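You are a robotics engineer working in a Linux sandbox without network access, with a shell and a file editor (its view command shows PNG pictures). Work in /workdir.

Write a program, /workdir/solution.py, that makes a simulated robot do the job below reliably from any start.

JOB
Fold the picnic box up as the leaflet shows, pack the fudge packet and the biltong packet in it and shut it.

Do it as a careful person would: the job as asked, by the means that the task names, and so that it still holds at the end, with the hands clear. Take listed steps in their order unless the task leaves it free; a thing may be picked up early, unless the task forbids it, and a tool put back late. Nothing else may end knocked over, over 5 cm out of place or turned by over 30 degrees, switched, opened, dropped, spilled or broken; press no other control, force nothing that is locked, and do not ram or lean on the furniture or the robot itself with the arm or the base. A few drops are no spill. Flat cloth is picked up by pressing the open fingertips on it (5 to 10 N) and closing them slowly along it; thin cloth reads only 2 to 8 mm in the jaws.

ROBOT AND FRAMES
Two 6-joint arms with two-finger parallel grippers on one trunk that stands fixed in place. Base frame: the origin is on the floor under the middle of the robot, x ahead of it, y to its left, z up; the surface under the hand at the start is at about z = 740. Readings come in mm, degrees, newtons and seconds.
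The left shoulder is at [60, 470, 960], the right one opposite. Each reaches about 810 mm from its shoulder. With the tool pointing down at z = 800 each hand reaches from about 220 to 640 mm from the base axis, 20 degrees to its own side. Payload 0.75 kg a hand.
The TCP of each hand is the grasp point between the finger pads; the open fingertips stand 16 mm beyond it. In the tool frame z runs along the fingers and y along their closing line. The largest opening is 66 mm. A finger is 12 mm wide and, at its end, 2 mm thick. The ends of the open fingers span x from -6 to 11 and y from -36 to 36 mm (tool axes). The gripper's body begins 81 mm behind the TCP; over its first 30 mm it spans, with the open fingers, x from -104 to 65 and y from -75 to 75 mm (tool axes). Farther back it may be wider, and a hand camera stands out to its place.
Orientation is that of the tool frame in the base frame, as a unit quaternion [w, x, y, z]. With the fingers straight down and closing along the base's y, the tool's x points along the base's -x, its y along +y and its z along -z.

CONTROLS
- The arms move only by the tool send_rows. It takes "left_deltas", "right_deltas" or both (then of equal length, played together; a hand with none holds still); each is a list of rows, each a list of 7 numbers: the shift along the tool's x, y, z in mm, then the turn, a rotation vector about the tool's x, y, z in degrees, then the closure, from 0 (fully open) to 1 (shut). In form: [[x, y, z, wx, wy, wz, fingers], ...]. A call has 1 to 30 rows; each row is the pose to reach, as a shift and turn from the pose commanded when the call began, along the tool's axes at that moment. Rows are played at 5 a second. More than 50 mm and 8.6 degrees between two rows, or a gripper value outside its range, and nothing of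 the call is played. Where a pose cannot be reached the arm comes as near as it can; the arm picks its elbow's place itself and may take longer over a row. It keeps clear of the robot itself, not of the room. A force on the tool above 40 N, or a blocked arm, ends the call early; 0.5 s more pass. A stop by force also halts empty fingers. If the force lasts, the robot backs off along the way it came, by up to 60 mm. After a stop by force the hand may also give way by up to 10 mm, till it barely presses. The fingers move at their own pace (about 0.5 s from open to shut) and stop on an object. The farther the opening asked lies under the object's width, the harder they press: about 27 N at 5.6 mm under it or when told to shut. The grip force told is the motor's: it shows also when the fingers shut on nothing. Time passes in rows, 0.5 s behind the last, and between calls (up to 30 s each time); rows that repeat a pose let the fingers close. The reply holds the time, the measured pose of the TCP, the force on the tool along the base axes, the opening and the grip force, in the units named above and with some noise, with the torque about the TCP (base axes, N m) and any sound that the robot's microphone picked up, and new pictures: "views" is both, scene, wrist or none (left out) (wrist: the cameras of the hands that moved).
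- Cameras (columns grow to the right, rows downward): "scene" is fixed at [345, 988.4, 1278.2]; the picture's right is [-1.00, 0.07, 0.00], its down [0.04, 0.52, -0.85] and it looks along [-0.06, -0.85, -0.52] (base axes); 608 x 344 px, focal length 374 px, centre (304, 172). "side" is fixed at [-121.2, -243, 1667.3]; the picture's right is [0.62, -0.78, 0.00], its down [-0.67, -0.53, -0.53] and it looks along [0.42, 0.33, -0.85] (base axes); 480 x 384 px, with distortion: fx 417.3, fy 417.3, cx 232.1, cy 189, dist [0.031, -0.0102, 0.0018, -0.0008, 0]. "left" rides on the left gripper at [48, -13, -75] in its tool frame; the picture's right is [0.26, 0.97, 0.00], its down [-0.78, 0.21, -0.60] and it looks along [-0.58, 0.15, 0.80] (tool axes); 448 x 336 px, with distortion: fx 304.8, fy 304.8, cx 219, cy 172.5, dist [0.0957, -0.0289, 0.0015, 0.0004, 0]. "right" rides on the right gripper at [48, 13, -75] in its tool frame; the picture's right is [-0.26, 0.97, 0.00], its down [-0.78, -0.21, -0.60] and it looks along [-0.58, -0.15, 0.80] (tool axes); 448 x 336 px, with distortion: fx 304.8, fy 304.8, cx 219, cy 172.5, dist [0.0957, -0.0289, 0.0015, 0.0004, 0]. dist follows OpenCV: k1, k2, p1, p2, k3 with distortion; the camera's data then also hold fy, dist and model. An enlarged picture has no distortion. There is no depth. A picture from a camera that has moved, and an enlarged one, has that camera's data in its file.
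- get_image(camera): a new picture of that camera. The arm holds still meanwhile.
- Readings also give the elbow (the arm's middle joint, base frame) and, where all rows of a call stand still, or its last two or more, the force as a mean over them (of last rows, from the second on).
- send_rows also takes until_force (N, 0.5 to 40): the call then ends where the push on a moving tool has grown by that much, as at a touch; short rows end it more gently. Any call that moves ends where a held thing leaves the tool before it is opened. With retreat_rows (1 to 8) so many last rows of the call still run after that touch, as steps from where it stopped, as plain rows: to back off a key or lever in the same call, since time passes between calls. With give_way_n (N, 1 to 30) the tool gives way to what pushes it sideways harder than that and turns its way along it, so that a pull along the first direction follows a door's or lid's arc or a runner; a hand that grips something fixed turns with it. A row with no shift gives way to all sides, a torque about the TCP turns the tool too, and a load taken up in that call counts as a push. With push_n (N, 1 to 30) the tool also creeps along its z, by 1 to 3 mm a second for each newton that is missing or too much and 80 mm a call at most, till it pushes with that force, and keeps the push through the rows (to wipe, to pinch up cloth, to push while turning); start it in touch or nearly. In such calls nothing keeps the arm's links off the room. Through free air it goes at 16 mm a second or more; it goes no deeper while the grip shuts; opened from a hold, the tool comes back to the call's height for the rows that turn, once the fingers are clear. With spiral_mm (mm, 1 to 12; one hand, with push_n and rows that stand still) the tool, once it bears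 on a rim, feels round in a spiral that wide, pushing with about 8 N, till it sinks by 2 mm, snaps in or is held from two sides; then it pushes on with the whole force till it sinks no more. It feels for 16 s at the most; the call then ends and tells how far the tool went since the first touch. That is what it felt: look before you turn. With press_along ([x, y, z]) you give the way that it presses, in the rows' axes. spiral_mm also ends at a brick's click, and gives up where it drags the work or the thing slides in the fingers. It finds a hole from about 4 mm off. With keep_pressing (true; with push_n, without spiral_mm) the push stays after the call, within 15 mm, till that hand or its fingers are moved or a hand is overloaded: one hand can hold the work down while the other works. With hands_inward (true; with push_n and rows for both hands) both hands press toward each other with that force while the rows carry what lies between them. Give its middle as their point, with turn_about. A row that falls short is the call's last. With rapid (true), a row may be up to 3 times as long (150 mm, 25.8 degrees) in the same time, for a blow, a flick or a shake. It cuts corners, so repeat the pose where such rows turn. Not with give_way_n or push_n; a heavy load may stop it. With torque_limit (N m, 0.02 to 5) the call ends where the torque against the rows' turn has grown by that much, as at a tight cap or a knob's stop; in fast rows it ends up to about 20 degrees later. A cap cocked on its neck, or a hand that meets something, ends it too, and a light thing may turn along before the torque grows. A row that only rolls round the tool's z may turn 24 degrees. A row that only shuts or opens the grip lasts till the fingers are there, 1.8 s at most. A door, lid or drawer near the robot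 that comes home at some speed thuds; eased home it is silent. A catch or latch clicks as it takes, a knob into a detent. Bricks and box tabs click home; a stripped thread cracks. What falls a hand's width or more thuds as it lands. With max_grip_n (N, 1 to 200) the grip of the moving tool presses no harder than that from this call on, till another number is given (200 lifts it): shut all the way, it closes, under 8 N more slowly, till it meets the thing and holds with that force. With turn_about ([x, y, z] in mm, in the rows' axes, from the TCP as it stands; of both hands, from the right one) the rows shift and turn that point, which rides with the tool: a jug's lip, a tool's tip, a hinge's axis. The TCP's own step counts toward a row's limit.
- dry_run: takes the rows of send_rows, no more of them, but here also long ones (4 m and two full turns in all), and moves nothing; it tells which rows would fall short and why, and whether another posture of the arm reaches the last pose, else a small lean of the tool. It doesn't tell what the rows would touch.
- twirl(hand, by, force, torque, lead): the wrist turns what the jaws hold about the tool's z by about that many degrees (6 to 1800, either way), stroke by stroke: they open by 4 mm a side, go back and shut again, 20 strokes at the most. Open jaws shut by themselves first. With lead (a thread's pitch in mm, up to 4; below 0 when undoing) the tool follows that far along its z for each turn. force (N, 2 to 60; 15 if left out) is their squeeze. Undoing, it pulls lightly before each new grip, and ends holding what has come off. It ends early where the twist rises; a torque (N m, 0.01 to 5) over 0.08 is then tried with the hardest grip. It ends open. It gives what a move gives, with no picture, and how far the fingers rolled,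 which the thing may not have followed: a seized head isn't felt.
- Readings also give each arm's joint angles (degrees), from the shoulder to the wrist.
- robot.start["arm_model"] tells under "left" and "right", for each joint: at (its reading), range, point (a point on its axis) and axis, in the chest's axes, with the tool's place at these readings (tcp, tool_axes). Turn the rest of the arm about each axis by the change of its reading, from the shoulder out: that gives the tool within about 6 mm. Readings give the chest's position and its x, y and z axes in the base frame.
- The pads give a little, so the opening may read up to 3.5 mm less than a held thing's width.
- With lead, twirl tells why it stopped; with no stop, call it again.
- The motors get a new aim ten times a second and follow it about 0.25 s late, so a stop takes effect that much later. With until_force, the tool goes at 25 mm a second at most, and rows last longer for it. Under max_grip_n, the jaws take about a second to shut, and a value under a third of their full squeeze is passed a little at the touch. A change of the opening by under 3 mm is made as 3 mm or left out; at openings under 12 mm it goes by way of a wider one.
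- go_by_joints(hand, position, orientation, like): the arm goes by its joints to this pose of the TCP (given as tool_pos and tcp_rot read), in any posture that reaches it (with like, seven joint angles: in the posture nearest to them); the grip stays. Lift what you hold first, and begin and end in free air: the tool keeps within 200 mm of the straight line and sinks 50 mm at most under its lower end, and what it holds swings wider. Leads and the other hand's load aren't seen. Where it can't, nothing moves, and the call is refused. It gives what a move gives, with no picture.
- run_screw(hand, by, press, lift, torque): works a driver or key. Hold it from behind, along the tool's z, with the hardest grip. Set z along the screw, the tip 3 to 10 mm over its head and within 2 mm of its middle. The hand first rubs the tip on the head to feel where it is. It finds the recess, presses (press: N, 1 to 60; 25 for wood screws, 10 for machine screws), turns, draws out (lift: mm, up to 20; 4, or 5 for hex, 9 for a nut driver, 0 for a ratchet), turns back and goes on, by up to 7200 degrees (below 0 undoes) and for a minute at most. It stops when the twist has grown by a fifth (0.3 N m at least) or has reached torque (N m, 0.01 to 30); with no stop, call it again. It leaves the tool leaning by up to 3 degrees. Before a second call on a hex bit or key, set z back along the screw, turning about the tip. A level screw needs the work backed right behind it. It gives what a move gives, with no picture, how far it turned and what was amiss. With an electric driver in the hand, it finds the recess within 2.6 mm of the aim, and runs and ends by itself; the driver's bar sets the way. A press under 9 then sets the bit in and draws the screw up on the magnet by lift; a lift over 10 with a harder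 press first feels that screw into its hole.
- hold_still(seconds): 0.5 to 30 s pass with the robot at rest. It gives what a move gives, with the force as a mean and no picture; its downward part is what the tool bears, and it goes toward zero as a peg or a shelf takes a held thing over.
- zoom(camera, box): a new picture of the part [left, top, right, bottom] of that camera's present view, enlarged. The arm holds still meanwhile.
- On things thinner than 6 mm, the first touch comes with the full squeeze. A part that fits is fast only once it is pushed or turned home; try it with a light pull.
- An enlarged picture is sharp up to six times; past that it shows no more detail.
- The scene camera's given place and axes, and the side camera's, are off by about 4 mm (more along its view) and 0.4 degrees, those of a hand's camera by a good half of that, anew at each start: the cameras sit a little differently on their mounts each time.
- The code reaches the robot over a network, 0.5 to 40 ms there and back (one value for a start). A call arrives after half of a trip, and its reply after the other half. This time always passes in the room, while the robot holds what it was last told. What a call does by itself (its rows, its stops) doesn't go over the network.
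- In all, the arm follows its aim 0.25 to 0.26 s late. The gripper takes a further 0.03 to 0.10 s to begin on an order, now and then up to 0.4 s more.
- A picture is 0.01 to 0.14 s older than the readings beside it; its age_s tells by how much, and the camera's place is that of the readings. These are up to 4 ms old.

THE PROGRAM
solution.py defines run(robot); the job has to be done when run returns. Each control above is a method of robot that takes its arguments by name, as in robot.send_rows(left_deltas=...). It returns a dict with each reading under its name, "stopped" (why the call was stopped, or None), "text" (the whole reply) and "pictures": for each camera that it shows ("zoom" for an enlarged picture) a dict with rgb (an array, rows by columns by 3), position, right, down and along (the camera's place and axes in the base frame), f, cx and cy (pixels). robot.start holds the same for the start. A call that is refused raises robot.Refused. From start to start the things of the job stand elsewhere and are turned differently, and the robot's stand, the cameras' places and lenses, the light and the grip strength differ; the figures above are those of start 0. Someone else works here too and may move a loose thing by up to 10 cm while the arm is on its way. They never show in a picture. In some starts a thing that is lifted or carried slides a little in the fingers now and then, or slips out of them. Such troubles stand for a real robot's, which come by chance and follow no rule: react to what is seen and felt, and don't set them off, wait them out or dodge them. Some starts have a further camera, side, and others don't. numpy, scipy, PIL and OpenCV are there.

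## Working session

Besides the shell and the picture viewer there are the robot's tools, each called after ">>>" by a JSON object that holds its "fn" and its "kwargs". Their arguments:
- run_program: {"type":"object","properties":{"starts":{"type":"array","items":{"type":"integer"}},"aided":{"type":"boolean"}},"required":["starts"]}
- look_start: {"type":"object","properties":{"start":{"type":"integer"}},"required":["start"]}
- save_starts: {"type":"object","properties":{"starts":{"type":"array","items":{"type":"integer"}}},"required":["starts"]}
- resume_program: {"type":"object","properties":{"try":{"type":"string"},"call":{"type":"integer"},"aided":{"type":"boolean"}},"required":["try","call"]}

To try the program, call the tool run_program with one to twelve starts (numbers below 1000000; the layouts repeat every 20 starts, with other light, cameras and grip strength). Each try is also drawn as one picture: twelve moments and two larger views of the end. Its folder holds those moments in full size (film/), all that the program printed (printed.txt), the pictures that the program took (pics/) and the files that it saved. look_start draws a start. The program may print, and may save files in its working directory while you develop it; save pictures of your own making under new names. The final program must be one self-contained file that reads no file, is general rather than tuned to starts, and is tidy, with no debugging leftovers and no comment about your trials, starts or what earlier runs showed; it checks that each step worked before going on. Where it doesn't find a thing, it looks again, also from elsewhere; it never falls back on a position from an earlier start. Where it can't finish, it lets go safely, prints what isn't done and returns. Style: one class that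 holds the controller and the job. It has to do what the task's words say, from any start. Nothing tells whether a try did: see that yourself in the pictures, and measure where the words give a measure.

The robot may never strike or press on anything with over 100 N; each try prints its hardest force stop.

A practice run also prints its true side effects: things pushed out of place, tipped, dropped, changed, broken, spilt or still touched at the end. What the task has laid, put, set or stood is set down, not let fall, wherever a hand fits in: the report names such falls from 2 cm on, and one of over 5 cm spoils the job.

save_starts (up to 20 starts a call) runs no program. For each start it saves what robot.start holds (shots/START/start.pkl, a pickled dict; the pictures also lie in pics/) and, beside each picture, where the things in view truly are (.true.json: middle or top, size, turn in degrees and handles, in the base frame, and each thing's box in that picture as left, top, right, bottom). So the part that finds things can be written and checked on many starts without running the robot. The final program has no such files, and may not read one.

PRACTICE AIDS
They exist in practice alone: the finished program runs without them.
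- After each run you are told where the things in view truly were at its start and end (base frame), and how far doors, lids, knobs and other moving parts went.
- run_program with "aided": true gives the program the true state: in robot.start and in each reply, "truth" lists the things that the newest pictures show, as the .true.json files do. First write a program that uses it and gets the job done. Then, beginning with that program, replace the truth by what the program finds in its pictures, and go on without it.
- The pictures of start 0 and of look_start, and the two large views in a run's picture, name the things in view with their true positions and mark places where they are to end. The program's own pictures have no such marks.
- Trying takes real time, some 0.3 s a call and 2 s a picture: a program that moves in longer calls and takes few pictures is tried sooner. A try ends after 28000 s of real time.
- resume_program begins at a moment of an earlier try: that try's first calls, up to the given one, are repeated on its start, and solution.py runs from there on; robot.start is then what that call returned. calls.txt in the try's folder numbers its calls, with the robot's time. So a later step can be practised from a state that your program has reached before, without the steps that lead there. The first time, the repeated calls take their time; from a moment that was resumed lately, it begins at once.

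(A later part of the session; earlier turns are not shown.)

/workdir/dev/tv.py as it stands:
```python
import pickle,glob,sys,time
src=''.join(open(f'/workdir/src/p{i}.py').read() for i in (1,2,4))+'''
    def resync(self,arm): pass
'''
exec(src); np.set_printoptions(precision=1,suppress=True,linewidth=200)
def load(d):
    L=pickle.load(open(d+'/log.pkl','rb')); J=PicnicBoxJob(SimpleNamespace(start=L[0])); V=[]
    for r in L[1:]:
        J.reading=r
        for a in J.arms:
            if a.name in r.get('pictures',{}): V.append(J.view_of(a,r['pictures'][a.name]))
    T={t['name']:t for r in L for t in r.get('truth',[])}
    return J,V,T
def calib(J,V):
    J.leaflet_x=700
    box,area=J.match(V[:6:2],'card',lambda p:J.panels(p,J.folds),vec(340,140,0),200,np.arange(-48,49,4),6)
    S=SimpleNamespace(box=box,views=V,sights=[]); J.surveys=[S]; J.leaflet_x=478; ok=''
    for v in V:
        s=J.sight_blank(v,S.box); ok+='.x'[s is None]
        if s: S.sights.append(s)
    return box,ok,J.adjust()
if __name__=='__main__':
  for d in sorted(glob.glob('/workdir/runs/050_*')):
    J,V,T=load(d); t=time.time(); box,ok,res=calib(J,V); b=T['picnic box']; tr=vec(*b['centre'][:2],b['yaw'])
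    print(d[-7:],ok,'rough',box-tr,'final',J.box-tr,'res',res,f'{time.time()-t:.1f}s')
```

View /workdir/start0/pics/000_scene.png

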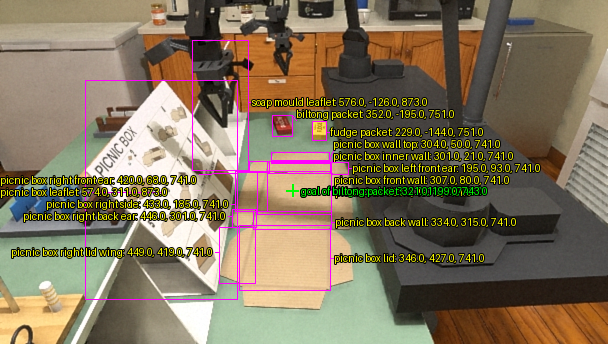

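```bash
cd /workdir; for i in 26 27 28 29 30 31 32 33 34; do echo "--- e$i"; cat dev/e$i.py; done; for d in runs/04[2-8]*; do echo "=== $d"; cut -c1-230 $d/out.txt | grep -v '^    *\(left\|right\) +y' | head -70; done | cut -c1-170 | head -230
```

```text
--- e26
def main(c,robot):
    x=X(c,CALS[12]); L,R=x.L,x.R
    x.drag(372,95,3,[(L,0,120,Rx(-15)@DOWN),(R,0,-125,Rx(25)@DOWN)]); x.aside(L)
    x.side(1); x.side(-1); x.ears(); x.front2(); x.aside(R); x.free(L); x.look('end')
--- e27
def main(c,robot):
    x=X(c,CALS[12]); L,R=x.L,x.R
    x.drag(385,95,2,[(L,0,120,Rx(-15)@DOWN),(R,0,-125,Rx(25)@DOWN)]); x.aside(L)
    x.side(-1); x.ears(); x.front2(); x.aside(R); x.free(L); x.look('end')
--- e28
def main(c,robot):
    x=X(c,CALS[12]); L,R=x.L,x.R; x.look('start')
    x.drag(340,85,3,[(L,0,125,Rx(-15)@DOWN),(R,0,-125,Rx(25)@DOWN)]); x.aside(R)
    x.front2(); x.aside(R); x.free(L); x.look('end')
--- e29
def main(c,robot):
    x=X(c,CALS[12]); L,R=x.L,x.R
    if globals().get('LOCAL'): VIEW.update(az=175,el=20)
    x.back(); x.away(L,980); x.away(R); x.look('end',(0,200,90),600)
--- e30
def main(c,robot):
    x=X(c,CALS[12]); L,R=x.L,x.R
    if globals().get('LOCAL'): VIEW.update(az=175,el=20)
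    x.away(L,980); x.slide(375,-85); x.flatten(); x.wing(1); x.wing(-1); x.away(L); x.away(R); x.look('rest',(0,200,90),600); x.close()
--- e31
def main(c,robot):
    x=X(c,CALS[12]); L,R=x.L,x.R
    if globals().get('LOCAL'): VIEW.update(az=175,el=12)
    x.away(L,980); x.lidup(); x.tuck()
--- e32
def main(c,robot):
    x=X(c,CALS[12]); L,R=x.L,x.R
    if globals().get('LOCAL'): VIEW.update(az=175,el=25)
    x.away(L); x.back(); x.away(L,980); x.free(R,850); x.look('step 7',(0,200,90),600); x.look('packets',(0,-300,0),400)
    x.pack('biltong packet',30); x.pack('fudge packet',-32)
    x.slide(378,-85); x.flatten(); x.wing(1); x.wing(-1); x.away(L); x.away(R); x.look('rest',(0,200,90),600); x.lidup(); x.tuck()
--- e33
def main(c,robot):
    x=X(c,CALS[12]); L,R=x.L,x.R; s=x; k=-1; name='left lid wing'; Q=s.S.Q; n=Q@A(k,0,0); Ln=44.5; Z=A(0,0,1)
    P=lambda b,r:arcp(s.W(82.2*k,245,1.4),n,b,r)[0]
    for roll,G,H,rows,V in ((2,63,5,2,7),(5,58,5,2,7),(5,58,5,1,7),(5,58,9,1,7),(5,58,2.5,1,7),(8,58,5,1,7),(5,58,5,1,2),(5,58,9,4,7)):
        o=TIP(G/2); Rh=lean(n,-roll)@upright(n,1)
        s.go(R,[(None,None,None,A(0,0,-20)+max(3,H*.5)*n)],TIP())
        s.go(L,[(P(0,Ln+8)+Z*6,Rh,1-G/66),(P(0,Ln+8),None,None,(0,0,-3))],o,5)
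        s.go(L,[(P(0,Ln),None,None,-H*n*.5-V*Z),(None,None,None,-H*n-V*Z)],o,3,dF=3); z0=s.S.inv(L.at(o)); g0=c.r['left_grasp_force']
        if rows==2: tipzoom(c,'left',o,30)
        s.go(L,[(None,None,None,-H*n)]+[(P(b,Ln),None,None,-H*n) for b in np.linspace(0,11,rows+1)[1:]],o,dF=9); a1=s.S.inv(L.at(o)); g1=c.r['left_grasp_force']; s.look('a',(-110,245,5),70); w1=s.ang(name)
        s.wait(1.5); s.look('b',(-110,245,5),70)
        print(f'== roll {roll} H {H} rows {rows} V {V}: start {z0} gf {g0} | up {a1} gf {g1} wing {w1} | later gf {c.r["left_grasp_force"]} wing {s.ang(name)}')
        s.go(L,[(P(8,Ln+3),None,None,Z3),(P(0,Ln+9)+Z*10,),(P(0,Ln-6)+Z*10,lean(n,-8)@upright(n,1)),(P(0,Ln-6)+Z*2,None,None,-3*Z),(P(0,Ln-6)+Z*10,None,None,Z3),(P(0,Ln+9)+Z*10,)],o,8,dF=9)
--- e34
def main(c,robot):
    x=X(c,CALS[12]); L,R=x.L,x.R
    x.wing(-1,H=9); x.away(L); x.away(R); x.look('rest',(0,200,90),600); x.lidup(); x.tuck(); x.look('end',(0,0,40),330); x.look('end',(0,0,40),330,'side'); x.wait(20); x.look('later',(0,0,40),330)
=== runs/042_start12
   drag 0 32.96144140419706 [array([357.9, 243.6, 744. ]), array([391.8,   0.4, 742.5])]
   drag 1 3.499703745422571 [array([365.4, 219.1, 744. ]), array([377.8, -31.2, 742.7])]
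[11] dragged t=14.3  [374.0, 99.0, 742.0] 4.0 0
   stroke from 0.0 to 40: off -20.0 gf 0.1 tip [108.2  31.6  27.9]
[25] lift t=35.1 rs:5 [373.0, 100.0, 741.0] 4.0 0
   stroke from 4.7 to 40: off 1.4 gf 4.0 tip [129.6  46.   28.5]
[30] lift t=41.7 rs:15 [373.0, 100.0, 741.0] 4.0 0
   stroke from 14.6 to 60: off -4.8 gf 2.6 tip [109.5  42.6  35.9]
   high by 10.2
[35] deep t=49.5 rs:147 rfe:-26 rbe:-26 [373.0, 100.0, 741.0] 5.0 0
   high by 6.8
[37] deep t=50.2 rs:153 rfe:-47 rbe:-47 [373.0, 100.0, 741.0] 5.0 0
   high by 1.4
[39] deep t=51.0 rs:161 rfe:-78 rbe:-78 [373.0, 100.0, 741.0] 5.0 0
[41] over 164 4 t=55.5 rs:161 rfe:-79 rbe:-79 [373.0, 100.0, 741.0] 5.0 0
[49] rest t=68.7 rs:91 rbe:-43 [374.0, 101.0, 742.0] 5.0 0
Traceback (most recent call last):
  File "solution.py", line 560, in run
    try: main(c,robot)
         ~~~~^^^^^^^^^
  File "solution.py", line 555, in main
    x.side(1); x.side(-1); x.ears(); x.front2(); x.aside(R); x.free(L); x.look('end')
               ~~~~~~^^^^
  File "solution.py", line 527, in side
    r,o,Rh=s.lift(L,P,n,53.2,-k,lambda:s.ang(name),G=58 if k>0 else 66,roll=4 if k>0 else 2); s.stroke(L,P,n,53.2,o,r,60)
           ~~~~~~^^^^^^^^^^^^^^^^^^^^^^^^^^^^^^^^^^^^^^^^^^^^^^^^^^^^^^^^^^^^^^^^^^^^^^^^^^^
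  File "solution.py", line 406, in lift
    s.stroke(a,P,n,Ln,o,r,top,H)
    ~~~~~~~~^^^^^^^^^^^^^^^^^^^^
  File "solution.py", line 396, in stroke
    s.go(a,[(out+Z*(z+3),),(out+Z*z,None,None,(0,0,-3 if z<.5 else 0))],o,5)
    ~~~~^^^^^^^^^^^^^^^^^^^^^^^^^^^^^^^^^^^^^^^^^^^^^^^^^^^^^^^^^^^^^^^^^^^^
  File "solution.py", line 351, in go
    def go(s,a,wps,pt=Z3,mm=25,deg=6,dF=5,**kw): return s.T.go(a,a.line(wps,pt,mm,deg,dF),**kw)
                                                        ~~~~~~^^^^^^^^^^^^^^^^^^^^^^^^^^^^^^^^^
  File "solution.py", line 283, in go
    def go(s,a,path,**kw): return s.run(**{a.h[0].upper():path},**kw)
                                  ~~~~~^^^^^^^^^^^^^^^^^^^^^^^^^^^^^^
  File "solution.py", line 280, in run
    if 'reach' in k or 'short' in k or 'clear' in k: raise RuntimeError(f'{k} {r[k]}')
                                                     ^^^^^^^^^^^^^^^^^^^^^^^^^^^^^^^^^
RuntimeError: left hand out of reach, approached as far as the arm can row 2 (row 2: the arm would meet the robot's body; short by 5.0 mm and 0.0 degrees)
=== runs/043_start12
   drag 0 17.839791122975864 [array([365.2, 219.2, 744. ]), array([384.9, -22.6, 742.4])]
   drag 1 3.7611195304296117 [array([378.4, 214.1, 743.8]), array([390.3, -28.6, 742.4])]
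   drag 2 0.8612436503557542 [array([382.1, 213.9, 744. ]), array([390.5, -28.7, 742.5])]
[61] dragged t=82.2 rs:91 rfe:-43 rbe:-43 [385.0, 96.0, 742.0] 3.0 0
   stroke from 0.1 to 40: off -11.3 gf 0.0 tip [-116.9   42.6   36.7]
[75] lift t=102.7 ls:11 rs:91 rfe:-43 rbe:-43 [385.0, 96.0, 741.0] 3.0 0
   stroke from 11.0 to 60: off -8.8 gf 0.8 tip [-105.6   40.7   40.1]
   high by 9.5
[80] deep t=110.6 ls:151 lfe:-40 rs:91 rfe:-43 lbe:-39 rbe:-43 [384.0, 95.0, 741.0] 3.0 0
   high by 2.6
[82] deep t=111.4 ls:162 lfe:-79 rs:91 rfe:-43 lbe:-79 rbe:-43 [384.0, 95.0, 741.0] 3.0 0
   high by 2.4
[84] deep t=112.1 ls:162 lfe:-79 rs:91 rfe:-43 lbe:-79 rbe:-43 [385.0, 95.0, 741.0] 3.0 0
[87] over 164 4 t=117.4 ls:162 lfe:-79 rs:91 rfe:-43 lbe:-79 rbe:-43 [385.0, 95.0, 741.0] 3.0 0
[95] rest t=129.9 ls:94 rs:91 rfe:-43 lbe:-44 rbe:-43 [385.0, 95.0, 742.0] 3.0 0
[106] flat t=156.3 ls:94 lfe:-44 rs:88 rfe:172 lbe:-44 rbe:-43 [386.0, 95.0, 741.0] 3.0 0
   gap 8.1 12.7
[108] right front ear t=158.4 ls:94 lfe:-44 rs:89 rfe:102 lbe:-44 rbe:-43 [386.0, 95.0, 741.0] 3.0 0
[116] flat t=173.3 ls:91 lfe:172 rs:89 rfe:102 lbe:-44 rbe:-43 [386.0, 95.0, 741.0] 3.0 0
   gap 7.5 27.4
[118] left front ear t=175.4 ls:90 lfe:96 rs:89 rfe:102 lbe:-44 rbe:-43 [386.0, 95.0, 741.0] 3.0 0
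[135] flat t=216.0 ls:90 lfe:96 rs:91 rfe:102 lbe:-44 rbe:172 [385.0, 95.0, 741.0] 3.0 0
   gap 7.5 12.6
[137] right back ear t=218.2 ls:90 lfe:96 rs:92 rfe:102 lbe:-44 rbe:103 [385.0, 95.0, 741.0] 3.0 0
[145] flat t=233.1 ls:89 lfe:96 rs:92 rfe:102 lbe:172 rbe:103 [385.0, 95.0, 741.0] 3.0 0
   gap 7.3 27.1
[147] left back ear t=235.3 ls:89 lfe:96 rs:92 rfe:102 lbe:96 rbe:103 [385.0, 95.0, 741.0] 3.0 0
[151] pushed t=244.3 ls:92 lfe:96 rs:92 rfe:102 lbe:96 rbe:103 [385.0, 95.0, 741.0] 3.0 0
[153] nudge t=245.7 ls:92 lfe:96 rs:92 rfe:102 lbe:96 rbe:103 [385.0, 95.0, 741.0] 3.0 0
[157] pushed t=250.1 ls:92 lfe:96 rs:92 rfe:102 lbe:96 rbe:103 [385.0, 95.0, 741.0] 3.0 0
[159] nudge t=251.4 ls:92 lfe:96 rs:92 rfe:102 lbe:96 rbe:103 [385.0, 95.0, 741.0] 3.0 0
   stroke from 0.05 to 42: off -17.6 gf 0.1 tip [  -8.9 -157.4   78. ]
[175] lift t=276.0 ls:92 fw:6 lfe:96 wt:-1 iw:-1 rs:92 rfe:102 lbe:96 rbe:103 [386.0, 95.0, 741.0] 3.0 0
[178] 72 t=280.5 ls:92 fw:68 lfe:96 wt:7 iw:6 rs:92 rfe:102 lbe:96 rbe:103 [386.0, 95.0, 741.0] 3.0 0
[181] rest t=283.4 ls:92 fw:30 lfe:96 wt:2 iw:1 rs:92 rfe:102 lbe:96 rbe:103 [386.0, 95.0, 741.0] 3.0 0
[184] up t=287.4 ls:92 fw:87 lfe:96 wt:5 iw:4 rs:92 rfe:102 lbe:96 rbe:103 [386.0, 95.0, 741.0] 3.0 0
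[186] down t=289.5 ls:92 fw:91 lfe:100 wt:42 iw:13 rs:92 rfe:102 lbe:96 rbe:103 [386.0, 95.0, 741.0] 3.0 0
[188] down t=290.6 ls:92 fw:91 lfe:97 wt:66 iw:27 rs:92 rfe:102 lbe:96 rbe:103 [386.0, 95.0, 741.0] 3.0 0
[190] down t=291.8 ls:91 fw:91 lfe:98 wt:79 iw:46 rs:91 rfe:98 lbe:96 rbe:103 [386.0, 95.0, 741.0] 3.0 0
STOPPED stopped in row 3 (right hand): the held thing left the tool; the commanded pose is now the
[193] down t=294.6 ls:91 fw:90 lfe:92 wt:98 iw:55 rs:91 rfe:92 lbe:96 rbe:103 [386.0, 95.0, 741.0] 3.0 0
[195] pinch t=296.3 ls:91 fw:89 lfe:90 wt:94 iw:66 rs:91 rfe:90 lbe:96 rbe:103 [386.0, 95.0, 741.0] 3.0 0
[197] low 200 12 t=297.9 ls:91 fw:89 lfe:90 wt:90 iw:72 rs:91 rfe:90 lbe:96 rbe:103 [386.0, 95.0, 741.0] 3.0 0
[199] low t=299.0 ls:91 fw:89 lfe:90 wt:87 iw:77 rs:91 rfe:90 lbe:96 rbe:103 [386.0, 95.0, 741.0] 3.0 0
[202] front t=301.5 ls:91 fw:51 lfe:90 wt:54 iw:39 rs:91 rfe:90 lbe:96 rbe:103 [386.0, 95.0, 741.0] 3.0 0
[208] end t=307.0 ls:91 fw:51 lfe:90 wt:54 iw:39 rs:91 rfe:90 lbe:96 rbe:103 [386.0, 95.0, 742.0] 3.0 0
=== runs/044_start12
[166] start t=260.7 lfe:96 rfe:102 lbe:96 rbe:103 [386.0, 95.0, 742.0] 3.0 0
   drag 0 47.273837000851394 [array([380.9, 220.7, 743.9]), array([392.4, -29.3, 742.4])]
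   drag 1 1.9854062610183525 [array([334.1, 211.8, 744.7]), array([346.9, -41.2, 743.4])]
[177] dragged t=273.1 ls:92 lfe:96 rs:92 rfe:102 lbe:96 rbe:103 [344.0, 85.0, 742.0] 3.0 0
   stroke from 0.05 to 42: off -16.9 gf 0.1 tip [  -8.6 -158.    78.2]
[191] lift t=291.7 ls:92 lfe:96 rs:92 rfe:102 lbe:96 rbe:103 [345.0, 85.0, 741.0] 3.0 0
   stroke from 0.1 to 42: off -15.4 gf 0.1 tip [  -8.8 -159.5   78.5]
[196] lift t=299.6 ls:92 fw:1 lfe:96 rs:92 rfe:102 lbe:96 rbe:103 [345.0, 85.0, 741.0] 3.0 0
   stroke from 0.65 to 42: off -17.1 gf 0.0 tip [ -10.6 -157.8   76.3]
[201] lift t=307.3 ls:92 fw:5 lfe:96 wt:-1 iw:-1 rs:92 rfe:102 lbe:96 rbe:103 [345.0, 86.0, 741.0] 3.0 0
[204] 72 t=311.8 ls:92 fw:68 lfe:96 wt:7 iw:6 rs:92 rfe:102 lbe:96 rbe:103 [345.0, 86.0, 741.0] 3.0 0
[207] rest t=314.6 ls:92 fw:30 lfe:96 wt:1 iw:1 rs:92 rfe:102 lbe:96 rbe:103 [345.0, 86.0, 741.0] 3.0 0
[210] up t=318.7 ls:92 fw:86 lfe:96 wt:4 iw:4 rs:92 rfe:102 lbe:96 rbe:103 [345.0, 86.0, 741.0] 3.0 0
[212] down t=320.2 ls:92 fw:91 lfe:100 wt:39 iw:14 rs:92 rfe:102 lbe:96 rbe:103 [345.0, 86.0, 741.0] 3.0 0
[214] down t=321.4 ls:92 fw:91 lfe:97 wt:66 iw:26 rs:92 rfe:102 lbe:96 rbe:103 [345.0, 86.0, 741.0] 3.0 0
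[216] down t=322.6 ls:91 fw:91 lfe:97 wt:76 iw:45 rs:92 rfe:101 lbe:96 rbe:103 [345.0, 86.0, 741.0] 3.0 0
STOPPED stopped in row 3 (right hand): the held thing left the tool; the commanded pose is now the
[219] down t=325.3 ls:91 fw:90 lfe:92 wt:97 iw:53 rs:91 rfe:92 lbe:96 rbe:103 [345.0, 86.0, 741.0] 3.0 0
[221] low t=326.7 ls:91 fw:90 lfe:91 wt:98 iw:56 rs:91 rfe:92 lbe:96 rbe:103 [345.0, 86.0, 741.0] 3.0 0
[223] pinch t=328.9 ls:91 fw:90 lfe:90 wt:70 iw:110 rs:91 rfe:90 lbe:96 rbe:103 [345.0, 86.0, 741.0] 3.0 0
[225] low 200 12 t=330.2 ls:91 fw:90 lfe:90 wt:80 iw:101 rs:91 rfe:90 lbe:96 rbe:103 [345.0, 86.0, 741.0] 3.0 0
   HEAR heard click, click
[227] low 200 22 t=331.2 ls:91 fw:90 lfe:90 wt:80 iw:101 rs:91 rfe:90 lbe:96 rbe:103 [345.0, 86.0, 741.0] 3.0 0
[229] low 200 26 t=331.9 ls:91 fw:90 lfe:90 wt:80 iw:101 rs:91 rfe:90 lbe:96 rbe:103 [345.0, 86.0, 741.0] 3.0 0
[231] low t=333.6 ls:91 fw:90 lfe:90 wt:80 iw:101 rs:91 rfe:90 lbe:96 rbe:103 [345.0, 86.0, 742.0] 3.0 0
[234] front t=336.3 ls:91 fw:90 lfe:90 wt:80 iw:99 rs:91 rfe:90 lbe:96 rbe:103 [345.0, 86.0, 741.0] 3.0 0
[240] end t=341.5 ls:91 fw:90 lfe:90 wt:80 iw:99 rs:91 rfe:90 lbe:96 rbe:103 [345.0, 86.0, 741.0] 3.0 0
=== runs/045_start12
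STOPPED stopped in row 5 (right hand): the force on the tool passed its limit at 40 N (the reading
Traceback (most recent call last):
  File "solution.py", line 671, in run
    try: main(c,robot)
         ~~~~^^^^^^^^^
  File "solution.py", line 664, in main
    x.back(); x.away(L,980); x.free(R,850); x.look('step 7',(0,200,90),600); x.look('packets',(0,-300,0),400)
    ~~~~~~^^
  File "solution.py", line 563, in back
    if not held: s.hold(R,0,58,Rx(33)@DOWN,18)
                 ~~~~~~^^^^^^^^^^^^^^^^^^^^^^^
  File "solution.py", line 359, in hold
    t=TIP(); s.hop(a,s.W(u,v,14),s.S.Q@R,1,t,z); s.go(a,[(s.W(u,v,2.8),),(None,None,None,F+A(0,0,-N))],t,5)
                                                 ~~~~^^^^^^^^^^^^^^^^^^^^^^^^^^^^^^^^^^^^^^^^^^^^^^^^^^^^^^
  File "solution.py", line 352, in go
    def go(s,a,wps,pt=Z3,mm=25,deg=6,dF=5,**kw): return s.T.go(a,a.line(wps,pt,mm,deg,dF),**kw)
                                                        ~~~~~~^^^^^^^^^^^^^^^^^^^^^^^^^^^^^^^^^
  File "solution.py", line 284, in go
    def go(s,a,path,**kw): return s.run(**{a.h[0].upper():path},**kw)
                                  ~~~~~^^^^^^^^^^^^^^^^^^^^^^^^^^^^^^
  File "solution.py", line 282, in run
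    if r['stopped']: raise RuntimeError(r['stopped'])
                     ^^^^^^^^^^^^^^^^^^^^^^^^^^^^^^^^
RuntimeError: stopped in row 5 (right hand): the force on the tool passed its limit at 40 N (the readings are from after the stop) (hand on the other arm); the commanded 
=== runs/046_start12
   stroke from 0.0 to 42: off 1.5 gf 1.5 tip [ -1.5 308.2 146.4]
[253] lift t=365.8 ls:91 fw:90 lfe:90 wt:80 iw:99 rs:91 rfe:90 lbe:96 rbe:103 l:6 lf:1 [345.0, 84.0, 741.0] 3.0 0
[256] scooped t=370.4 ls:91 fw:90 lfe:90 wt:80 iw:99 rs:91 bw:8 rfe:90 lbe:96 rbe:103 l:26 lf:1 [345.0, 84.0, 741.0] 3.0 0
[258] gripped t=372.3 ls:91 fw:90 lfe:90 wt:80 iw:99 rs:91 bw:8 rfe:90 lbe:96 rbe:103 l:25 lf:5 [345.0, 84.0, 741.0] 3.0 0
[261] back up t=377.7 ls:91 fw:90 lfe:90 wt:80 iw:99 rs:91 bw:72 rfe:90 lbe:96 rbe:103 l:22 lf:-3 [344.0, 84.0, 741.0] 3.0 0
[264] flap t=384.0 ls:91 fw:90 lfe:90 wt:80 iw:99 rs:91 bw:4 rfe:90 lbe:96 rbe:103 l:9 lf:128 [344.0, 84.0, 741.0] 2.0 0
[268] rest t=388.2 ls:91 fw:90 lfe:90 wt:80 iw:99 rs:91 bw:11 rfe:90 lbe:96 rbe:103 l:10 lf:65 [344.0, 84.0, 741.0] 2.0 0
[274] step 7 t=395.0 ls:91 fw:90 lfe:90 wt:80 iw:99 rs:91 bw:11 rfe:90 lbe:96 rbe:103 l:10 lf:65 [345.0, 84.0, 741.0] 1.0 0
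[275] packets t=395.0 ls:91 fw:90 lfe:90 wt:80 iw:99 rs:91 bw:11 rfe:90 lbe:96 rbe:103 l:10 lf:65 [345.0, 84.0, 741.0] 1.0 0
[283] grip t=406.2 ls:91 fw:90 lfe:90 wt:80 iw:99 rs:91 bw:11 rfe:90 lbe:96 rbe:103 l:10 lf:65 [345.0, 84.0, 741.0] 1.0 0
[289] over t=415.0 ls:91 fw:90 lfe:90 wt:80 iw:99 rs:91 bw:11 lbe:96 rbe:103 l:10 lf:65 [345.0, 84.0, 741.0] 1.0 0
[293] packed t=420.2 ls:91 fw:90 lfe:90 wt:80 iw:99 rs:91 bw:11 rfe:90 lbe:96 rbe:103 l:10 lf:65 [347.0, 84.0, 741.0] 2.0 0
biltong packet [30.1  1.9 14. ] 92.0 0
[301] grip t=431.0 ls:91 fw:90 lfe:90 wt:80 iw:99 rs:91 bw:11 lbe:96 rbe:103 l:10 lf:65 [347.0, 84.0, 741.0] 2.0 0
[306] over t=437.2 ls:91 fw:90 lfe:90 wt:80 iw:99 rs:91 bw:11 rfe:90 lbe:96 rbe:103 l:10 lf:65 [347.0, 84.0, 741.0] 2.0 0
[310] packed t=442.6 ls:90 fw:90 lfe:90 wt:80 iw:99 rs:91 bw:11 rfe:90 lbe:96 rbe:103 l:10 lf:65 [346.0, 84.0, 741.0] 2.0 0
fudge packet [-31.1  -1.9  14. ] -88.0 0
[321] slid t=457.7 ls:90 fw:90 lfe:90 wt:80 iw:99 rs:91 bw:11 rfe:90 lbe:96 rbe:103 l:9 [377.0, -85.0, 741.0] 0.0 0
[326] held t=467.0 ls:90 fw:90 lfe:90 wt:80 iw:99 rs:91 lbe:96 rbe:103 lf:65 [377.0, -83.0, 741.0] 0.0 0
   stroke from 0.0 to 40: off -13.9 gf 0.1 tip [103.3 239.8  23. ]
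[334] lift t=480.2 ls:90 lfe:90 wt:80 iw:99 rs:91 lbe:96 rbe:103 rlw:1 lf:65 [377.0, -83.0, 742.0] 0.0 0
   stroke from 1.2 to 40: off 2.1 gf 2.6 tip [119.3 251.   25.8]
[339] lift t=486.8 ls:90 lfe:90 wt:80 iw:99 rs:91 lbe:96 rbe:103 rlw:14 lf:65 [377.0, -83.0, 742.0] 0.0 0
   stroke from 14.2 to 60: off 2.3 gf 3.4 tip [107.9 250.5  29.1]
[345] over 170 t=497.8 ls:90 fw:90 lfe:90 wt:80 iw:99 rs:91 lbe:96 rbe:103 rlw:172 lf:65 [377.0, -83.0, 742.0] 0.0 0
[348] right lid wing t=500.6 ls:90 fw:90 lfe:90 wt:80 iw:99 rs:91 lbe:96 rbe:103 rlw:99 lf:65 [377.0, -83.0, 742.0] 0.0 0
   stroke from 0.1 to 40: off -14.8 gf 0.0 tip [-102.4  249.8   30.5]
[356] lift t=511.3 ls:90 fw:90 lfe:90 wt:80 iw:99 rs:91 lbe:96 rbe:103 rlw:99 lf:65 [377.0, -83.0, 742.0] 0.0 0
   stroke from 0.0 to 40: off -16.0 gf 0.0 tip [-101.2  249.4   30.3]
[361] lift t=517.9 ls:90 fw:90 lfe:90 wt:80 iw:99 rs:91 lbe:96 rbe:103 rlw:99 lf:65 [377.0, -84.0, 742.0] 0.0 0
   stroke from 0.0 to 40: off -14.3 gf 0.1 tip [-102.9  249.5   29.8]
[366] lift t=524.4 ls:90 fw:90 lfe:90 wt:80 iw:99 rs:91 lbe:96 rbe:103 rlw:99 lf:65 [377.0, -84.0, 742.0] 0.0 0
   stroke from 0.0 to 40: off -14.6 gf 0.1 tip [-102.5  250.1   29.3]
[371] lift t=530.9 ls:90 fw:90 lfe:90 wt:80 iw:99 rs:91 lbe:96 rbe:103 rlw:99 lf:65 [377.0, -84.0, 742.0] 0.0 0
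   stroke from 0.0 to 40: off -15.0 gf 0.1 tip [-102.2  250.    30.6]
[376] lift t=537.5 ls:90 fw:90 lfe:90 wt:80 iw:99 rs:91 lbe:96 rbe:103 rlw:99 lf:65 [377.0, -84.0, 742.0] 0.0 0
   stroke from 0.0 to 40: off -14.5 gf 0.1 tip [-102.7  249.1   30.3]
[381] lift t=544.1 ls:90 fw:90 lfe:90 wt:80 iw:99 rs:91 lbe:96 rbe:103 rlw:99 lf:65 [377.0, -84.0, 742.0] 0.0 0
Traceback (most recent call last):
  File "solution.py", line 671, in run
    try: main(c,robot)
         ~~~~^^^^^^^^^
  File "solution.py", line 666, in main
    x.slide(378,-85); x.flatten(); x.wing(1); x.wing(-1); x.away(L); x.away(R); x.look('rest',(0,200,90),600); x.lidup(); x.tuck()
                                              ~~~~~~^^^^
  File "solution.py", line 611, in wing
    r,o,Rh=s.lift(L,P,n,Ln,sign,lambda:s.ang(name),G=50 if k>0 else 63,roll=4 if k>0 else 2,H=H); s.stroke(L,P,n,Ln,o,r,60,H)
           ~~~~~~^^^^^^^^^^^^^^^^^^^^^^^^^^^^^^^^^^^^^^^^^^^^^^^^^^^^^^^^^^^^^^^^^^^^^^^^^^^^^^^
  File "solution.py", line 409, in lift
    raise RuntimeError('no lift')
RuntimeError: no lift
=== runs/047_start12
[361] a t=515.7 ls:90 fw:90 wt:80 iw:99 rs:91 lbe:96 rbe:103 rlw:99 llw:5 lf:65 [377.0, -84.0, 742.0] 0.0 0
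[363] b t=517.7 ls:90 fw:90 wt:80 iw:99 rs:91 lbe:96 rbe:103 rlw:99 llw:5 lf:65 [377.0, -84.0, 742.0] 0.0 0
== roll 2 H 5 rows 2 V 7: start [-129.8  248.     2.1] gf 6.0 | up [-125.2  247.2    6.1] gf 3.9 wing 4.6 | later gf 4.4 wing 5.2
[370] a t=524.2 ls:90 fw:90 wt:80 iw:99 rs:91 lbe:96 rbe:103 rlw:99 llw:5 lf:65 [377.0, -84.0, 742.0] 0.0 0
[372] b t=526.2 ls:90 fw:90 wt:80 iw:99 rs:91 lbe:96 rbe:103 rlw:99 llw:6 lf:65 [377.0, -84.0, 742.0] 0.0 0
== roll 5 H 5 rows 2 V 7: start [-129.9  249.2    2.3] gf 5.7 | up [-125.3  247.5    6.5] gf 3.6 wing 5.3 | later gf 4.2 wing 5.8
[378] a t=532.4 ls:90 fw:90 wt:80 iw:99 rs:91 lbe:96 rbe:103 rlw:99 llw:4 lf:65 [377.0, -84.0, 742.0] 0.0 0
[380] b t=534.5 ls:90 fw:90 wt:80 iw:99 rs:91 lbe:96 rbe:103 rlw:99 llw:5 lf:65 [377.0, -84.0, 742.0] 0.0 0
== roll 5 H 5 rows 1 V 7: start [-128.5  249.9    2.1] gf 5.5 | up [-125.3  248.8    6. ] gf 4.5 wing 4.1 | later gf 4.4 wing 5.3
[386] a t=540.9 ls:90 fw:90 wt:80 iw:99 rs:91 lbe:96 rbe:103 rlw:99 llw:2 lf:65 [376.0, -84.0, 741.0] 0.0 0
[388] b t=543.0 ls:90 fw:90 wt:80 iw:99 rs:91 lbe:96 rbe:103 rlw:99 llw:2 lf:65 [376.0, -84.0, 742.0] 0.0 0
== roll 5 H 9 rows 1 V 7: start [-129.1  250.5    2.3] gf 8.9 | up [-126.   249.8    3.7] gf 7.0 wing 1.8 | later gf 7.5 wing 2.4
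[394] a t=549.3 ls:90 fw:90 wt:80 iw:99 rs:91 lbe:96 rbe:103 rlw:99 llw:4 lf:65 [376.0, -84.0, 742.0] 0.0 0
[396] b t=551.4 ls:90 fw:90 wt:80 iw:99 rs:91 lbe:96 rbe:103 rlw:99 llw:5 lf:65 [376.0, -84.0, 742.0] 0.0 0
== roll 5 H 2.5 rows 1 V 7: start [-128.6  250.2    2. ] gf 4.2 | up [-125.5  248.9    5.4] gf 2.8 wing 4.3 | later gf 2.9 wing 4.8
[402] a t=557.6 ls:90 fw:90 wt:80 iw:99 rs:91 lbe:96 rbe:103 rlw:99 llw:4 lf:65 [376.0, -84.0, 742.0] 0.0 0
[404] b t=559.6 ls:90 fw:90 wt:80 iw:99 rs:91 lbe:96 rbe:103 rlw:99 llw:5 lf:65 [376.0, -84.0, 742.0] 0.0 0
== roll 8 H 5 rows 1 V 7: start [-130.8  247.     2.2] gf 5.4 | up [-124.9  245.8    7.2] gf 3.7 wing 4.5 | later gf 4.2 wing 5.0
[410] a t=565.9 ls:90 fw:90 wt:80 iw:99 rs:91 lbe:96 rbe:103 rlw:99 llw:4 lf:65 [376.0, -84.0, 742.0] 0.0 0
[412] b t=567.9 ls:90 fw:90 wt:80 iw:99 rs:91 lbe:96 rbe:103 rlw:99 llw:5 lf:65 [376.0, -84.0, 742.0] 0.0 0
== roll 5 H 5 rows 1 V 2: start [-129.   250.2    2.1] gf 5.2 | up [-124.7  248.5    6. ] gf 3.2 wing 4.2 | later gf 4.3 wing 5.4
[418] a t=575.5 ls:90 fw:90 wt:80 iw:99 rs:91 lbe:96 rbe:103 rlw:99 llw:4 lf:65 [376.0, -84.0, 742.0] 0.0 0
[420] b t=577.6 ls:90 fw:90 wt:80 iw:99 rs:91 lbe:96 rbe:103 rlw:99 llw:5 lf:65 [376.0, -84.0, 742.0] 0.0 0
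== roll 5 H 9 rows 4 V 7: start [-127.7  250.4    2.1] gf 9.1 | up [-124.4  249.1    5.6] gf 6.1 wing 4.0 | later gf 7.0 wing 4.6
=== runs/048_start12
   stroke from 0.0 to 40: off -12.7 gf 6.6 0.0 tip [-104.5  247.8   30.1]
[364] lift t=522.6 ls:90 fw:90 wt:80 iw:99 rs:91 lbe:96 rbe:103 rlw:99 llw:2 lf:65 [376.0, -84.0, 741.0] 0.0 0
   stroke from 2.5 to 40: off 1.4 gf 7.2 2.7 tip [-118.5  244.2   25. ]
[369] lift t=529.1 ls:90 fw:90 wt:80 iw:99 rs:91 lbe:96 rbe:103 rlw:99 llw:13 lf:65 [376.0, -84.0, 741.0] 0.0 0
   stroke from 13.2 to 60: off -3.7 gf 4.8 3.0 tip [-102.  247.   30.]
[375] over 170 t=539.9 ls:90 fw:90 wt:80 iw:99 rs:91 lbe:96 rbe:103 rlw:99 llw:172 lf:65 [376.0, -84.0, 742.0] 0.0 0
[378] left lid wing t=543.3 ls:90 fw:90 wt:80 iw:99 rs:91 lbe:96 rbe:103 rlw:99 llw:99 lf:65 [376.0, -84.0, 741.0] 0.0 0
[385] rest t=555.5 ls:90 fw:90 wt:80 iw:99 rs:91 rfe:90 rbe:103 l:3 rlw:99 llw:99 lf:65 [376.0, -84.0, 741.0] 0.0 0
[392] under t=563.8 ls:90 fw:90 wt:80 iw:99 rs:91 rfe:90 lbe:96 rbe:103 l:3 rlw:99 llw:99 lf:65 [376.0, -83.0, 741.0] 0.0 0
```

```bash
cd /workdir; python3 - <<'E'
import pickle
L=pickle.load(open('runs/042_start12/log.pkl','rb'))
r=L[-1]; print([k for k in r]); print(r['text'][:1800])
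print('-----')
L=pickle.load(open('runs/044_start12/log.pkl','rb'))
for r in L:
    if r.get('stopped'): print(r['stopped'])
    if 'heard' in r: print(r['heard'])
L=pickle.load(open('runs/045_start12/log.pkl','rb'))
for r in L:
    if r.get('stopped'): print(r['stopped'])
import glob
seen=set()
for f in glob.glob('runs/*/log.pkl'):
    try: L=pickle.load(open(f,'rb'))
    except Exception as e: continue
    for r in L:
        for k in r:
            if k not in seen: seen.add(k); print(f[5:12],k,'::',str(r[k])[:100].replace('\n',' ')) if not k.startswith(('left_','right_','chest')) else 0
E
cat runs/048_start12/out.txt | tail -22 | cut -c1-200; cat runs/048_start12/printed.txt | tail -5
```

```text
['stopped', 'text', 'time', 'left_tool_pos', 'left_tcp_rot', 'left_force', 'left_ft_torque', 'left_finger_gap', 'left_grasp_force', 'left_joint angles', 'left_elbow', 'left hand out of reach, approached as far as the arm can', 'right_tool_pos', 'right_tcp_rot', 'right_force', 'right_ft_torque', 'right_finger_gap', 'right_grasp_force', 'right_joint angles', 'right_elbow', "left joints allow a turn about the tool's z of", 'chest position', 'chest axes', 'truth', 'pictures', 'wall', 'cmd', 'hands', 'g', 'two']
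time: 80.0
left_tool_pos: [254.7, 135.5, 763.5]
left_tcp_rot: [-0.005, 0.735, -0.678, 0.016]
left_force: [-0.2, -0.2, 1.2]
left_ft_torque: [0.03, 0.01, -0.01]
left_finger_gap: 65.6
left_grasp_force: 0.1
left_joint angles: [60.4, 28.0, 0.0, 113.2, -1.9, 37.1, 156.5]
left_elbow: [156.1, 301.9, 1196.9]
left hand out of reach, approached as far as the arm can: row 2 (row 2: the arm would meet the robot's body; short by 5.0 mm and 0.0 degrees)
right_tool_pos: [432.0, 99.6, 758.8]
right_tcp_rot: [0.081, 0.0, 0.93, 0.358]
right_force: [8.5, 4.5, 20.4]
right_ft_torque: [0.27, 0.1, -0.12]
right_finger_gap: 0.0
right_grasp_force: 20.4
right_joint angles: [51.9, 61.6, 0.0, 57.5, 40.8, 26.5, 20.5]
right_elbow: [240.1, -240.0, 1050.1]
left joints allow a turn about the tool's z of: [190.0, -20.0]
chest position: [-0.0, 0.1, 960.1]
chest axes: [[1.0, 0.0, 0.0002], [0.0, 1.0, 0.0], [-0.0002, 0.0, 1.0]]
-----
stopped in row 3 (right hand): the held thing left the tool; the commanded pose is now the measured one
click, click
stopped in row 5 (right hand): the force on the tool passed its limit at 40 N (the readings are from after the stop) (hand on the other arm); the commanded pose is now the measured one
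015_sta stopped :: None
015_sta text :: time: 0.0 left_tool_pos: [342.6, 81.9, 967.8] left_tcp_rot: [-0.008, 0.003, 1.0, 0.009] left_force: 
015_sta time :: 0.0
015_sta truth :: [{'name': 'picnic box', 'centre': [375.0, 124.0, 741.0], 'size': [173.0, 183.0, 3.0], 'yaw': 8.0, 't
015_sta pictures :: {'scene': {'position': array([ 108.1,  944.1, 1194.5]), 'right': array([-0.9262, -0.377 ,  0.    ]),
015_sta arm_model :: {'left': {'at': [53.89, 26.42, 0.0, 70.2, 0.14, 84.76, 53.53], 'range': [[-175.0, 175.0], [-104.0, 7
015_sta wall :: 1798478133.386426
015_sta call0 :: 0
015_sta cams :: {'scene': {'position': array([ 108.1,  944.1, 1194.5]), 'right': array([-0.9262, -0.377 ,  0.    ]),
015_sta left joints allow a turn about the tool's z of :: [130.0, -210.0]
015_sta right joints allow a turn about the tool's z of :: [170.0, -170.0]
015_sta cmd :: {'left': (array([377.45565995, 200.08353725, 862.87560846]), array([[-0.16686257,  0.98586666, -0.01
015_sta hands :: ['left', 'right']
015_sta g :: {'left': 0, 'right': 0}
015_sta two :: {'left': ([-39.39273691463195, 20.469501767111023, 101.78683580182035, -2.76, 57.14366243106867, 42.
047_sta 5.16 times; it has an f, cx and cy of its own :: 
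047_sta 16.00 times; it has an f, cx and cy of its own :: 
047_sta 5.15 times; it has an f, cx and cy of its own :: 
036_sta 3.61 times; it has an f, cx and cy of its own :: 
036_sta 6.10 times; it has an f, cx and cy of its own :: 
036_sta 5.24 times; it has an f, cx and cy of its own :: 
036_sta 5.25 times; it has an f, cx and cy of its own :: 
036_sta stopped in row 3 (right hand) :: the held thing left the tool; the commanded pose is now the measured one
013_sta 5.73 times; it has an f, cx and cy of its own :: 
050_sta ff :: [('left', array([-21.58366887,   4.00392349,  83.79705478, -11.28385161,        118.04148462, -24.61
050_sta keep :: [(array([[-2.22044605e-16,  1.00000000e+00,  0.00000000e+00],        [ 9.92170907e-01,  2.20306197e-
032_sta 4.88 times; it has an f, cx and cy of its own :: 
032_sta 5.29 times; it has an f, cx and cy of its own :: 
032_sta 4.72 times; it has an f, cx and cy of its own :: 
032_sta 3.60 times; it has an f, cx and cy of its own :: 
032_sta 5.02 times; it has an f, cx and cy of its own :: 
032_sta 6.12 times; it has an f, cx and cy of its own :: 
032_sta 5.90 times; it has an f, cx and cy of its own :: 
032_sta 6.39 times; it has an f, cx and cy of its own :: 
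032_sta 6.38 times; it has an f, cx and cy of its own :: 
039_sta stops so far :: 1, the hardest at 42 N
039_sta stopped in row 6 (left hand) :: the force on the tool passed its limit at 42 N (the readings are from after the stop); the commanded
004_sta taken :: 
004_sta 3.43 times; it has an f, cx and cy of its own :: 
005_sta hand :: left
005_sta left hand out of reach, approached as far as the arm can :: row 12 (row 12: joint 6 at its end (1 is at the shoulder); short by 4.0 mm and 7.0 degrees)
005_sta right hand out of reach, approached as far as the arm can :: row 16 (row 16: joint 6 at its end (1 is at the shoulder); short by 2.0 mm and 8.0 degrees)
048_sta 5.19 times; it has an f, cx and cy of its own :: 
048_sta 4.50 times; it has an f, cx and cy of its own :: 
048_sta 2.31 times; it has an f, cx and cy of its own :: 
048_sta 2.86 times; it has an f, cx and cy of its own :: 
048_sta 2.85 times; it has an f, cx and cy of its own :: 
048_sta 5.06 times; it has an f, cx and cy of its own :: 
048_sta 2.66 times; it has an f, cx and cy of its own :: 
022_sta 3.11 times; it has an f, cx and cy of its own :: 
022_sta 5.66 times; it has an f, cx and cy of its own :: 
035_sta 3.62 times; it has an f, cx and cy of its own :: 
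029_sta 1.96 times; it has an f, cx and cy of its own :: 
029_sta 5.57 times; it has an f, cx and cy of its own :: 
029_sta 5.55 times; it has an f, cx and cy of its own :: 
029_sta 5.54 times; it has an f, cx and cy of its own :: 
029_sta 5.52 times; it has an f, cx and cy of its own :: 
029_sta 5.51 times; it has an f, cx and cy of its own :: 
029_sta 4.81 times; it has an f, cx and cy of its own :: 
031_sta left hand would fall short :: row 2, 3 (row 2: the arm would meet the other arm; short by 78.0 mm and 0.0 degrees; another posture
031_sta every row is in reach :: 
031_sta 6.99 times; it has an f, cx and cy of its own :: 
031_sta 7.00 times; it has an f, cx and cy of its own :: 
026_sta 4.28 times; it has an f, cx and cy of its own :: 
020_sta 5.69 times; it has an f, cx and cy of its own :: 
043_sta 2.00 times; it has an f, cx and cy of its own :: 
043_sta 5.32 times; it has an f, cx and cy of its own :: 
043_sta 4.74 times; it has an f, cx and cy of its own :: 
043_sta 4.75 times; it has an f, cx and cy of its own :: 
043_sta 6.15 times; it has an f, cx and cy of its own :: 
043_sta 3.63 times; it has an f, cx and cy of its own :: 
043_sta 5.93 times; it has an f, cx and cy of its own :: 
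043_sta 5.05 times; it has an f, cx and cy of its own :: 
043_sta 5.26 times; it has an f, cx and cy of its own :: 
033_sta 2.20 times; it has an f, cx and cy of its own :: 
027_sta 5.31 times; it has an f, cx and cy of its own :: 
027_sta 4.17 times; it has an f, cx and cy of its own :: 
027_sta 4.18 times; it has an f, cx and cy of its own :: 
017_sta stopped in row 1 (left hand) :: the force on the tool passed its limit at 50 N (the readings are from after the stop); the commanded
012_sta stopped in row 3 (left hand) :: the force on the tool passed its limit at 61 N (the readings are from after the stop); the commanded
012_sta stopped in row 5 (left hand) :: the force on the tool passed its limit at 44 N (the readings are from after the stop); the commanded
012_sta stopped in row 2 (left hand) :: the force on the tool passed its limit at 64 N (the readings are from after the stop); the commanded
012_sta 3.12 times; it has an f, cx and cy of its own :: 
008_sta 3.19 times; it has an f, cx and cy of its own :: 
045_sta stopped in row 5 (right hand) :: the force on the tool passed its limit at 40 N (the readings are from after the stop) (hand on the o
003_sta 1.59 times; it has an f, cx and cy of its own :: 
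003_sta 4.63 times; it has an f, cx and cy of its own :: 
003_sta 4.97 times; it has an f, cx and cy of its own :: 
003_sta 4.54 times; it has an f, cx and cy of its own :: 
003_sta 4.89 times; it has an f, cx and cy of its own :: 
003_sta 4.47 times; it has an f, cx and cy of its own :: 
003_sta 4.82 times; it has an f, cx and cy of its own :: 
003_sta 4.39 times; it has an f, cx and cy of its own :: 
003_sta 4.32 times; it has an f, cx and cy of its own :: 
003_sta 3.58 times; it has an f, cx and cy of its own :: 
003_sta 6.52 times; it has an f, cx and cy of its own :: 
025_sta 5.50 times; it has an f, cx and cy of its own :: 
010_sta 6.45 times; it has an f, cx and cy of its own :: 
046_sta 4.94 times; it has an f, cx and cy of its own :: 
046_sta 1.93 times; it has an f, cx and cy of its own :: 
046_sta 1.94 times; it has an f, cx and cy of its own :: 
046_sta 4.61 times; it has an f, cx and cy of its own :: 
046_sta 6.44 times; it has an f, cx and cy of its own :: 
046_sta 5.97 times; it has an f, cx and cy of its own :: 
046_sta 2.30 times; it has an f, cx and cy of its own :: 
046_sta 2.97 times; it has an f, cx and cy of its own :: 
046_sta 4.77 times; it has an f, cx and cy of its own :: 
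007_sta tag :: hys
011_sta 6.47 times; it has an f, cx and cy of its own :: 
034_sta 5.34 times; it has an f, cx and cy of its own :: 
034_sta 5.22 times; it has an f, cx and cy of its own :: 
034_sta 5.21 times; it has an f, cx and cy of its own :: 
044_sta 2.02 times; it has an f, cx and cy of its own :: 
044_sta 6.09 times; it has an f, cx and cy of its own :: 
044_sta 5.23 times; it has an f, cx and cy of its own :: 
044_sta heard :: click, click
009_sta 6.56 times; it has an f, cx and cy of its own :: 
[369] lift t=529.1 ls:90 fw:90 wt:80 iw:99 rs:91 lbe:96 rbe:103 rlw:99 llw:13 lf:65 [376.0, -84.0, 741.0] 0.0 0
   stroke from 13.2 to 60: off -3.7 gf 4.8 3.0 tip [-102.  247.   30.]
[375] over 170 t=539.9 ls:90 fw:90 wt:80 iw:99 rs:91 lbe:96 rbe:103 rlw:99 llw:172 lf:65 [376.0, -84.0, 742.0] 0.0 0
    left +y [-47.6 247.8   9. ] -y [-33.1 247.9  10.1] F [-7.4  2.9 16.8] T [-4. 25. -2.] gap 14.5 gf 2.5 dq [-0.   0.3 -0.5 -0.8  0.2  1.2]
[378] left lid wing t=543.3 ls:90 fw:90 wt:80 iw:99 rs:91 lbe:96 rbe:103 rlw:99 llw:99 lf:65 [376.0, -84.0, 741.0] 0.0 0
[385] rest t=555.5 ls:90 fw:90 wt:80 iw:99 rs:91 rfe:90 rbe:103 l:3 rlw:99 llw:99 lf:65 [376.0, -84.0, 741.0] 0.0 0
[392] under t=563.8 ls:90 fw:90 wt:80 iw:99 rs:91 rfe:90 lbe:96 rbe:103 l:3 rlw:99 llw:99 lf:65 [376.0, -83.0, 741.0] 0.0 0
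[394] up t=568.6 ls:90 fw:90 wt:80 iw:99 rs:91 bw:77 lbe:96 rbe:103 l:21 rlw:99 llw:99 lf:66 [378.0, -85.0, 741.0] 0.0 0
[396] ajar t=571.5 ls:90 fw:90 wt:80 iw:99 rs:91 bw:91 lbe:96 rbe:103 l:64 rlw:99 llw:99 lf:66 [378.0, -85.0, 741.0] 0.0 0
    left +y [-0.7 93.5 28.7] -y [-0.3 52.  75.9] F [ 0.1  1.9 -0.3] T [-14.   3.  -7.] gap 62.9 gf 0.1 dq [ 0.2  0.1 -0.2 -0.1  0.4  0.5]
[399] off t=574.5 ls:90 fw:90 wt:80 iw:99 rs:91 bw:91 lbe:96 rbe:103 l:63 rlw:99 llw:99 lf:66 [379.0, -85.0, 741.0] 0.0 0
[402] on lid t=579.0 ls:90 fw:90 wt:80 iw:99 rs:91 bw:91 lbe:96 rbe:103 l:63 rlw:99 llw:99 lf:66 [379.0, -85.0, 741.0] 0.0 0
[405] pinched t=582.8 ls:90 fw:90 wt:80 iw:99 rs:91 bw:90 lbe:96 rbe:103 l:70 rlw:99 llw:99 lf:121 [378.0, -85.0, 741.0] 0.0 0
    right +y [  2.9 -31.7 109. ] -y [  2.7 -65.4  83.1] F [ 0.5 -1.5  2.5] T [-9. -1. -4.] gap 42.5 gf 0.6 dq [ 0.6 -0.2 -0.3 -0.2 -0.1  0.7]
[407] in t=584.5 ls:90 fw:90 wt:80 iw:99 rs:91 bw:90 lbe:96 rbe:103 l:81 rlw:99 llw:99 lf:116 [378.0, -85.0, 741.0] -1.0 0
    right +y [  1.5 -41.7  75.7] -y [  1.4 -75.4  60.5] F [-1.3 -3.2  2.3] T [ 9.1 -5.9 -2. ] gap 37.0 gf 2.9 dq [ 0.5  0.1 -0.6 -1.   0.4  0.6]
[410] pressed t=587.4 ls:90 fw:90 wt:80 iw:99 rs:91 bw:91 lbe:96 rbe:100 l:92 rlw:99 llw:99 lf:89 [378.0, -85.0, 741.0] -1.0 0
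    right +y [ -1.6 -42.8  51.1] -y [  -2.  -106.4   51.7] F [-1.9 -1.5  1.9] T [0.9 8.  1. ] gap 63.6 gf 0.1 dq [-0.2 -0.3 -0.5  0.5  0.4 -0.8]
[415] shut t=595.1 ls:90 fw:90 wt:80 iw:99 rs:91 bw:89 lbe:96 rbe:100 l:93 rlw:99 llw:99 lf:87 [378.0, -85.0, 741.0] -1.0 0
[416] end t=595.1 ls:90 fw:90 wt:80 iw:99 rs:91 bw:89 lbe:96 rbe:100 l:93 rlw:99 llw:99 lf:87 [378.0, -85.0, 741.0] -1.0 0
[417] end t=595.1 ls:90 fw:90 lfe:90 wt:80 iw:99 rs:91 bw:89 lbe:96 rbe:100 l:93 rlw:99 llw:99 lf:87 [378.0, -85.0, 741.0] -1.0 0
[419] later t=615.7 ls:90 fw:90 wt:80 iw:99 rs:91 bw:89 lbe:96 rbe:100 l:93 rlw:99 llw:99 lf:87 [378.0, -85.0, 741.0] -1.0 0
```

```bash
cd /workdir; cat > dev/tv2.py <<'E'
exec(open('/workdir/dev/tv.py').read().split("if __name__")[0])
COL={'table':(0,160,0),'card':(200,150,90),'white':(255,255,255),'ground':(120,60,160),'fudge':(255,255,0),'biltong':(255,0,0)}
def cls(v):
    o=np.zeros(v.lens['rgb'].shape,np.uint8)
    for k,c in COL.items(): o[v.colours[k]>.5]=c
    return o
if __name__=='__main__':
    rows=[]
    for s in sys.argv[1:]:
        J,V,T=load(glob.glob(f'/workdir/runs/050_start{s}')[0]); print(s,J.left.green,J.right.green)
        rows.append(np.hstack([v.lens['rgb'] for v in V[:6]])); rows.append(np.hstack([cls(v) for v in V[:6]]))
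    cv2.imwrite('/workdir/dev/m.png',cv2.resize(np.vstack(rows),None,fx=.66,fy=.66,interpolation=cv2.INTER_AREA)[...,::-1])
E
python3 dev/tv2.py 1 17 2
```

```text
1 (np.float32(-0.113218226), np.float32(-0.2515468)) (np.float32(nan), np.float32(nan))
17 (np.float32(-0.20925632), np.float32(-0.16501063)) (np.float32(-0.15028533), np.float32(-0.14347056))
2 (np.float32(-0.110348225), np.float32(-0.1695355)) (np.float32(-0.13745289), np.float32(-0.15050764))
numpy/_core/fromnumeric.py:3860: RuntimeWarning: Mean of empty slice.
  return _methods._mean(a, axis=axis, dtype=dtype,
numpy/_core/_methods.py:144: RuntimeWarning: invalid value encountered in divide
  ret = ret.dtype.type(ret / rcount)
```

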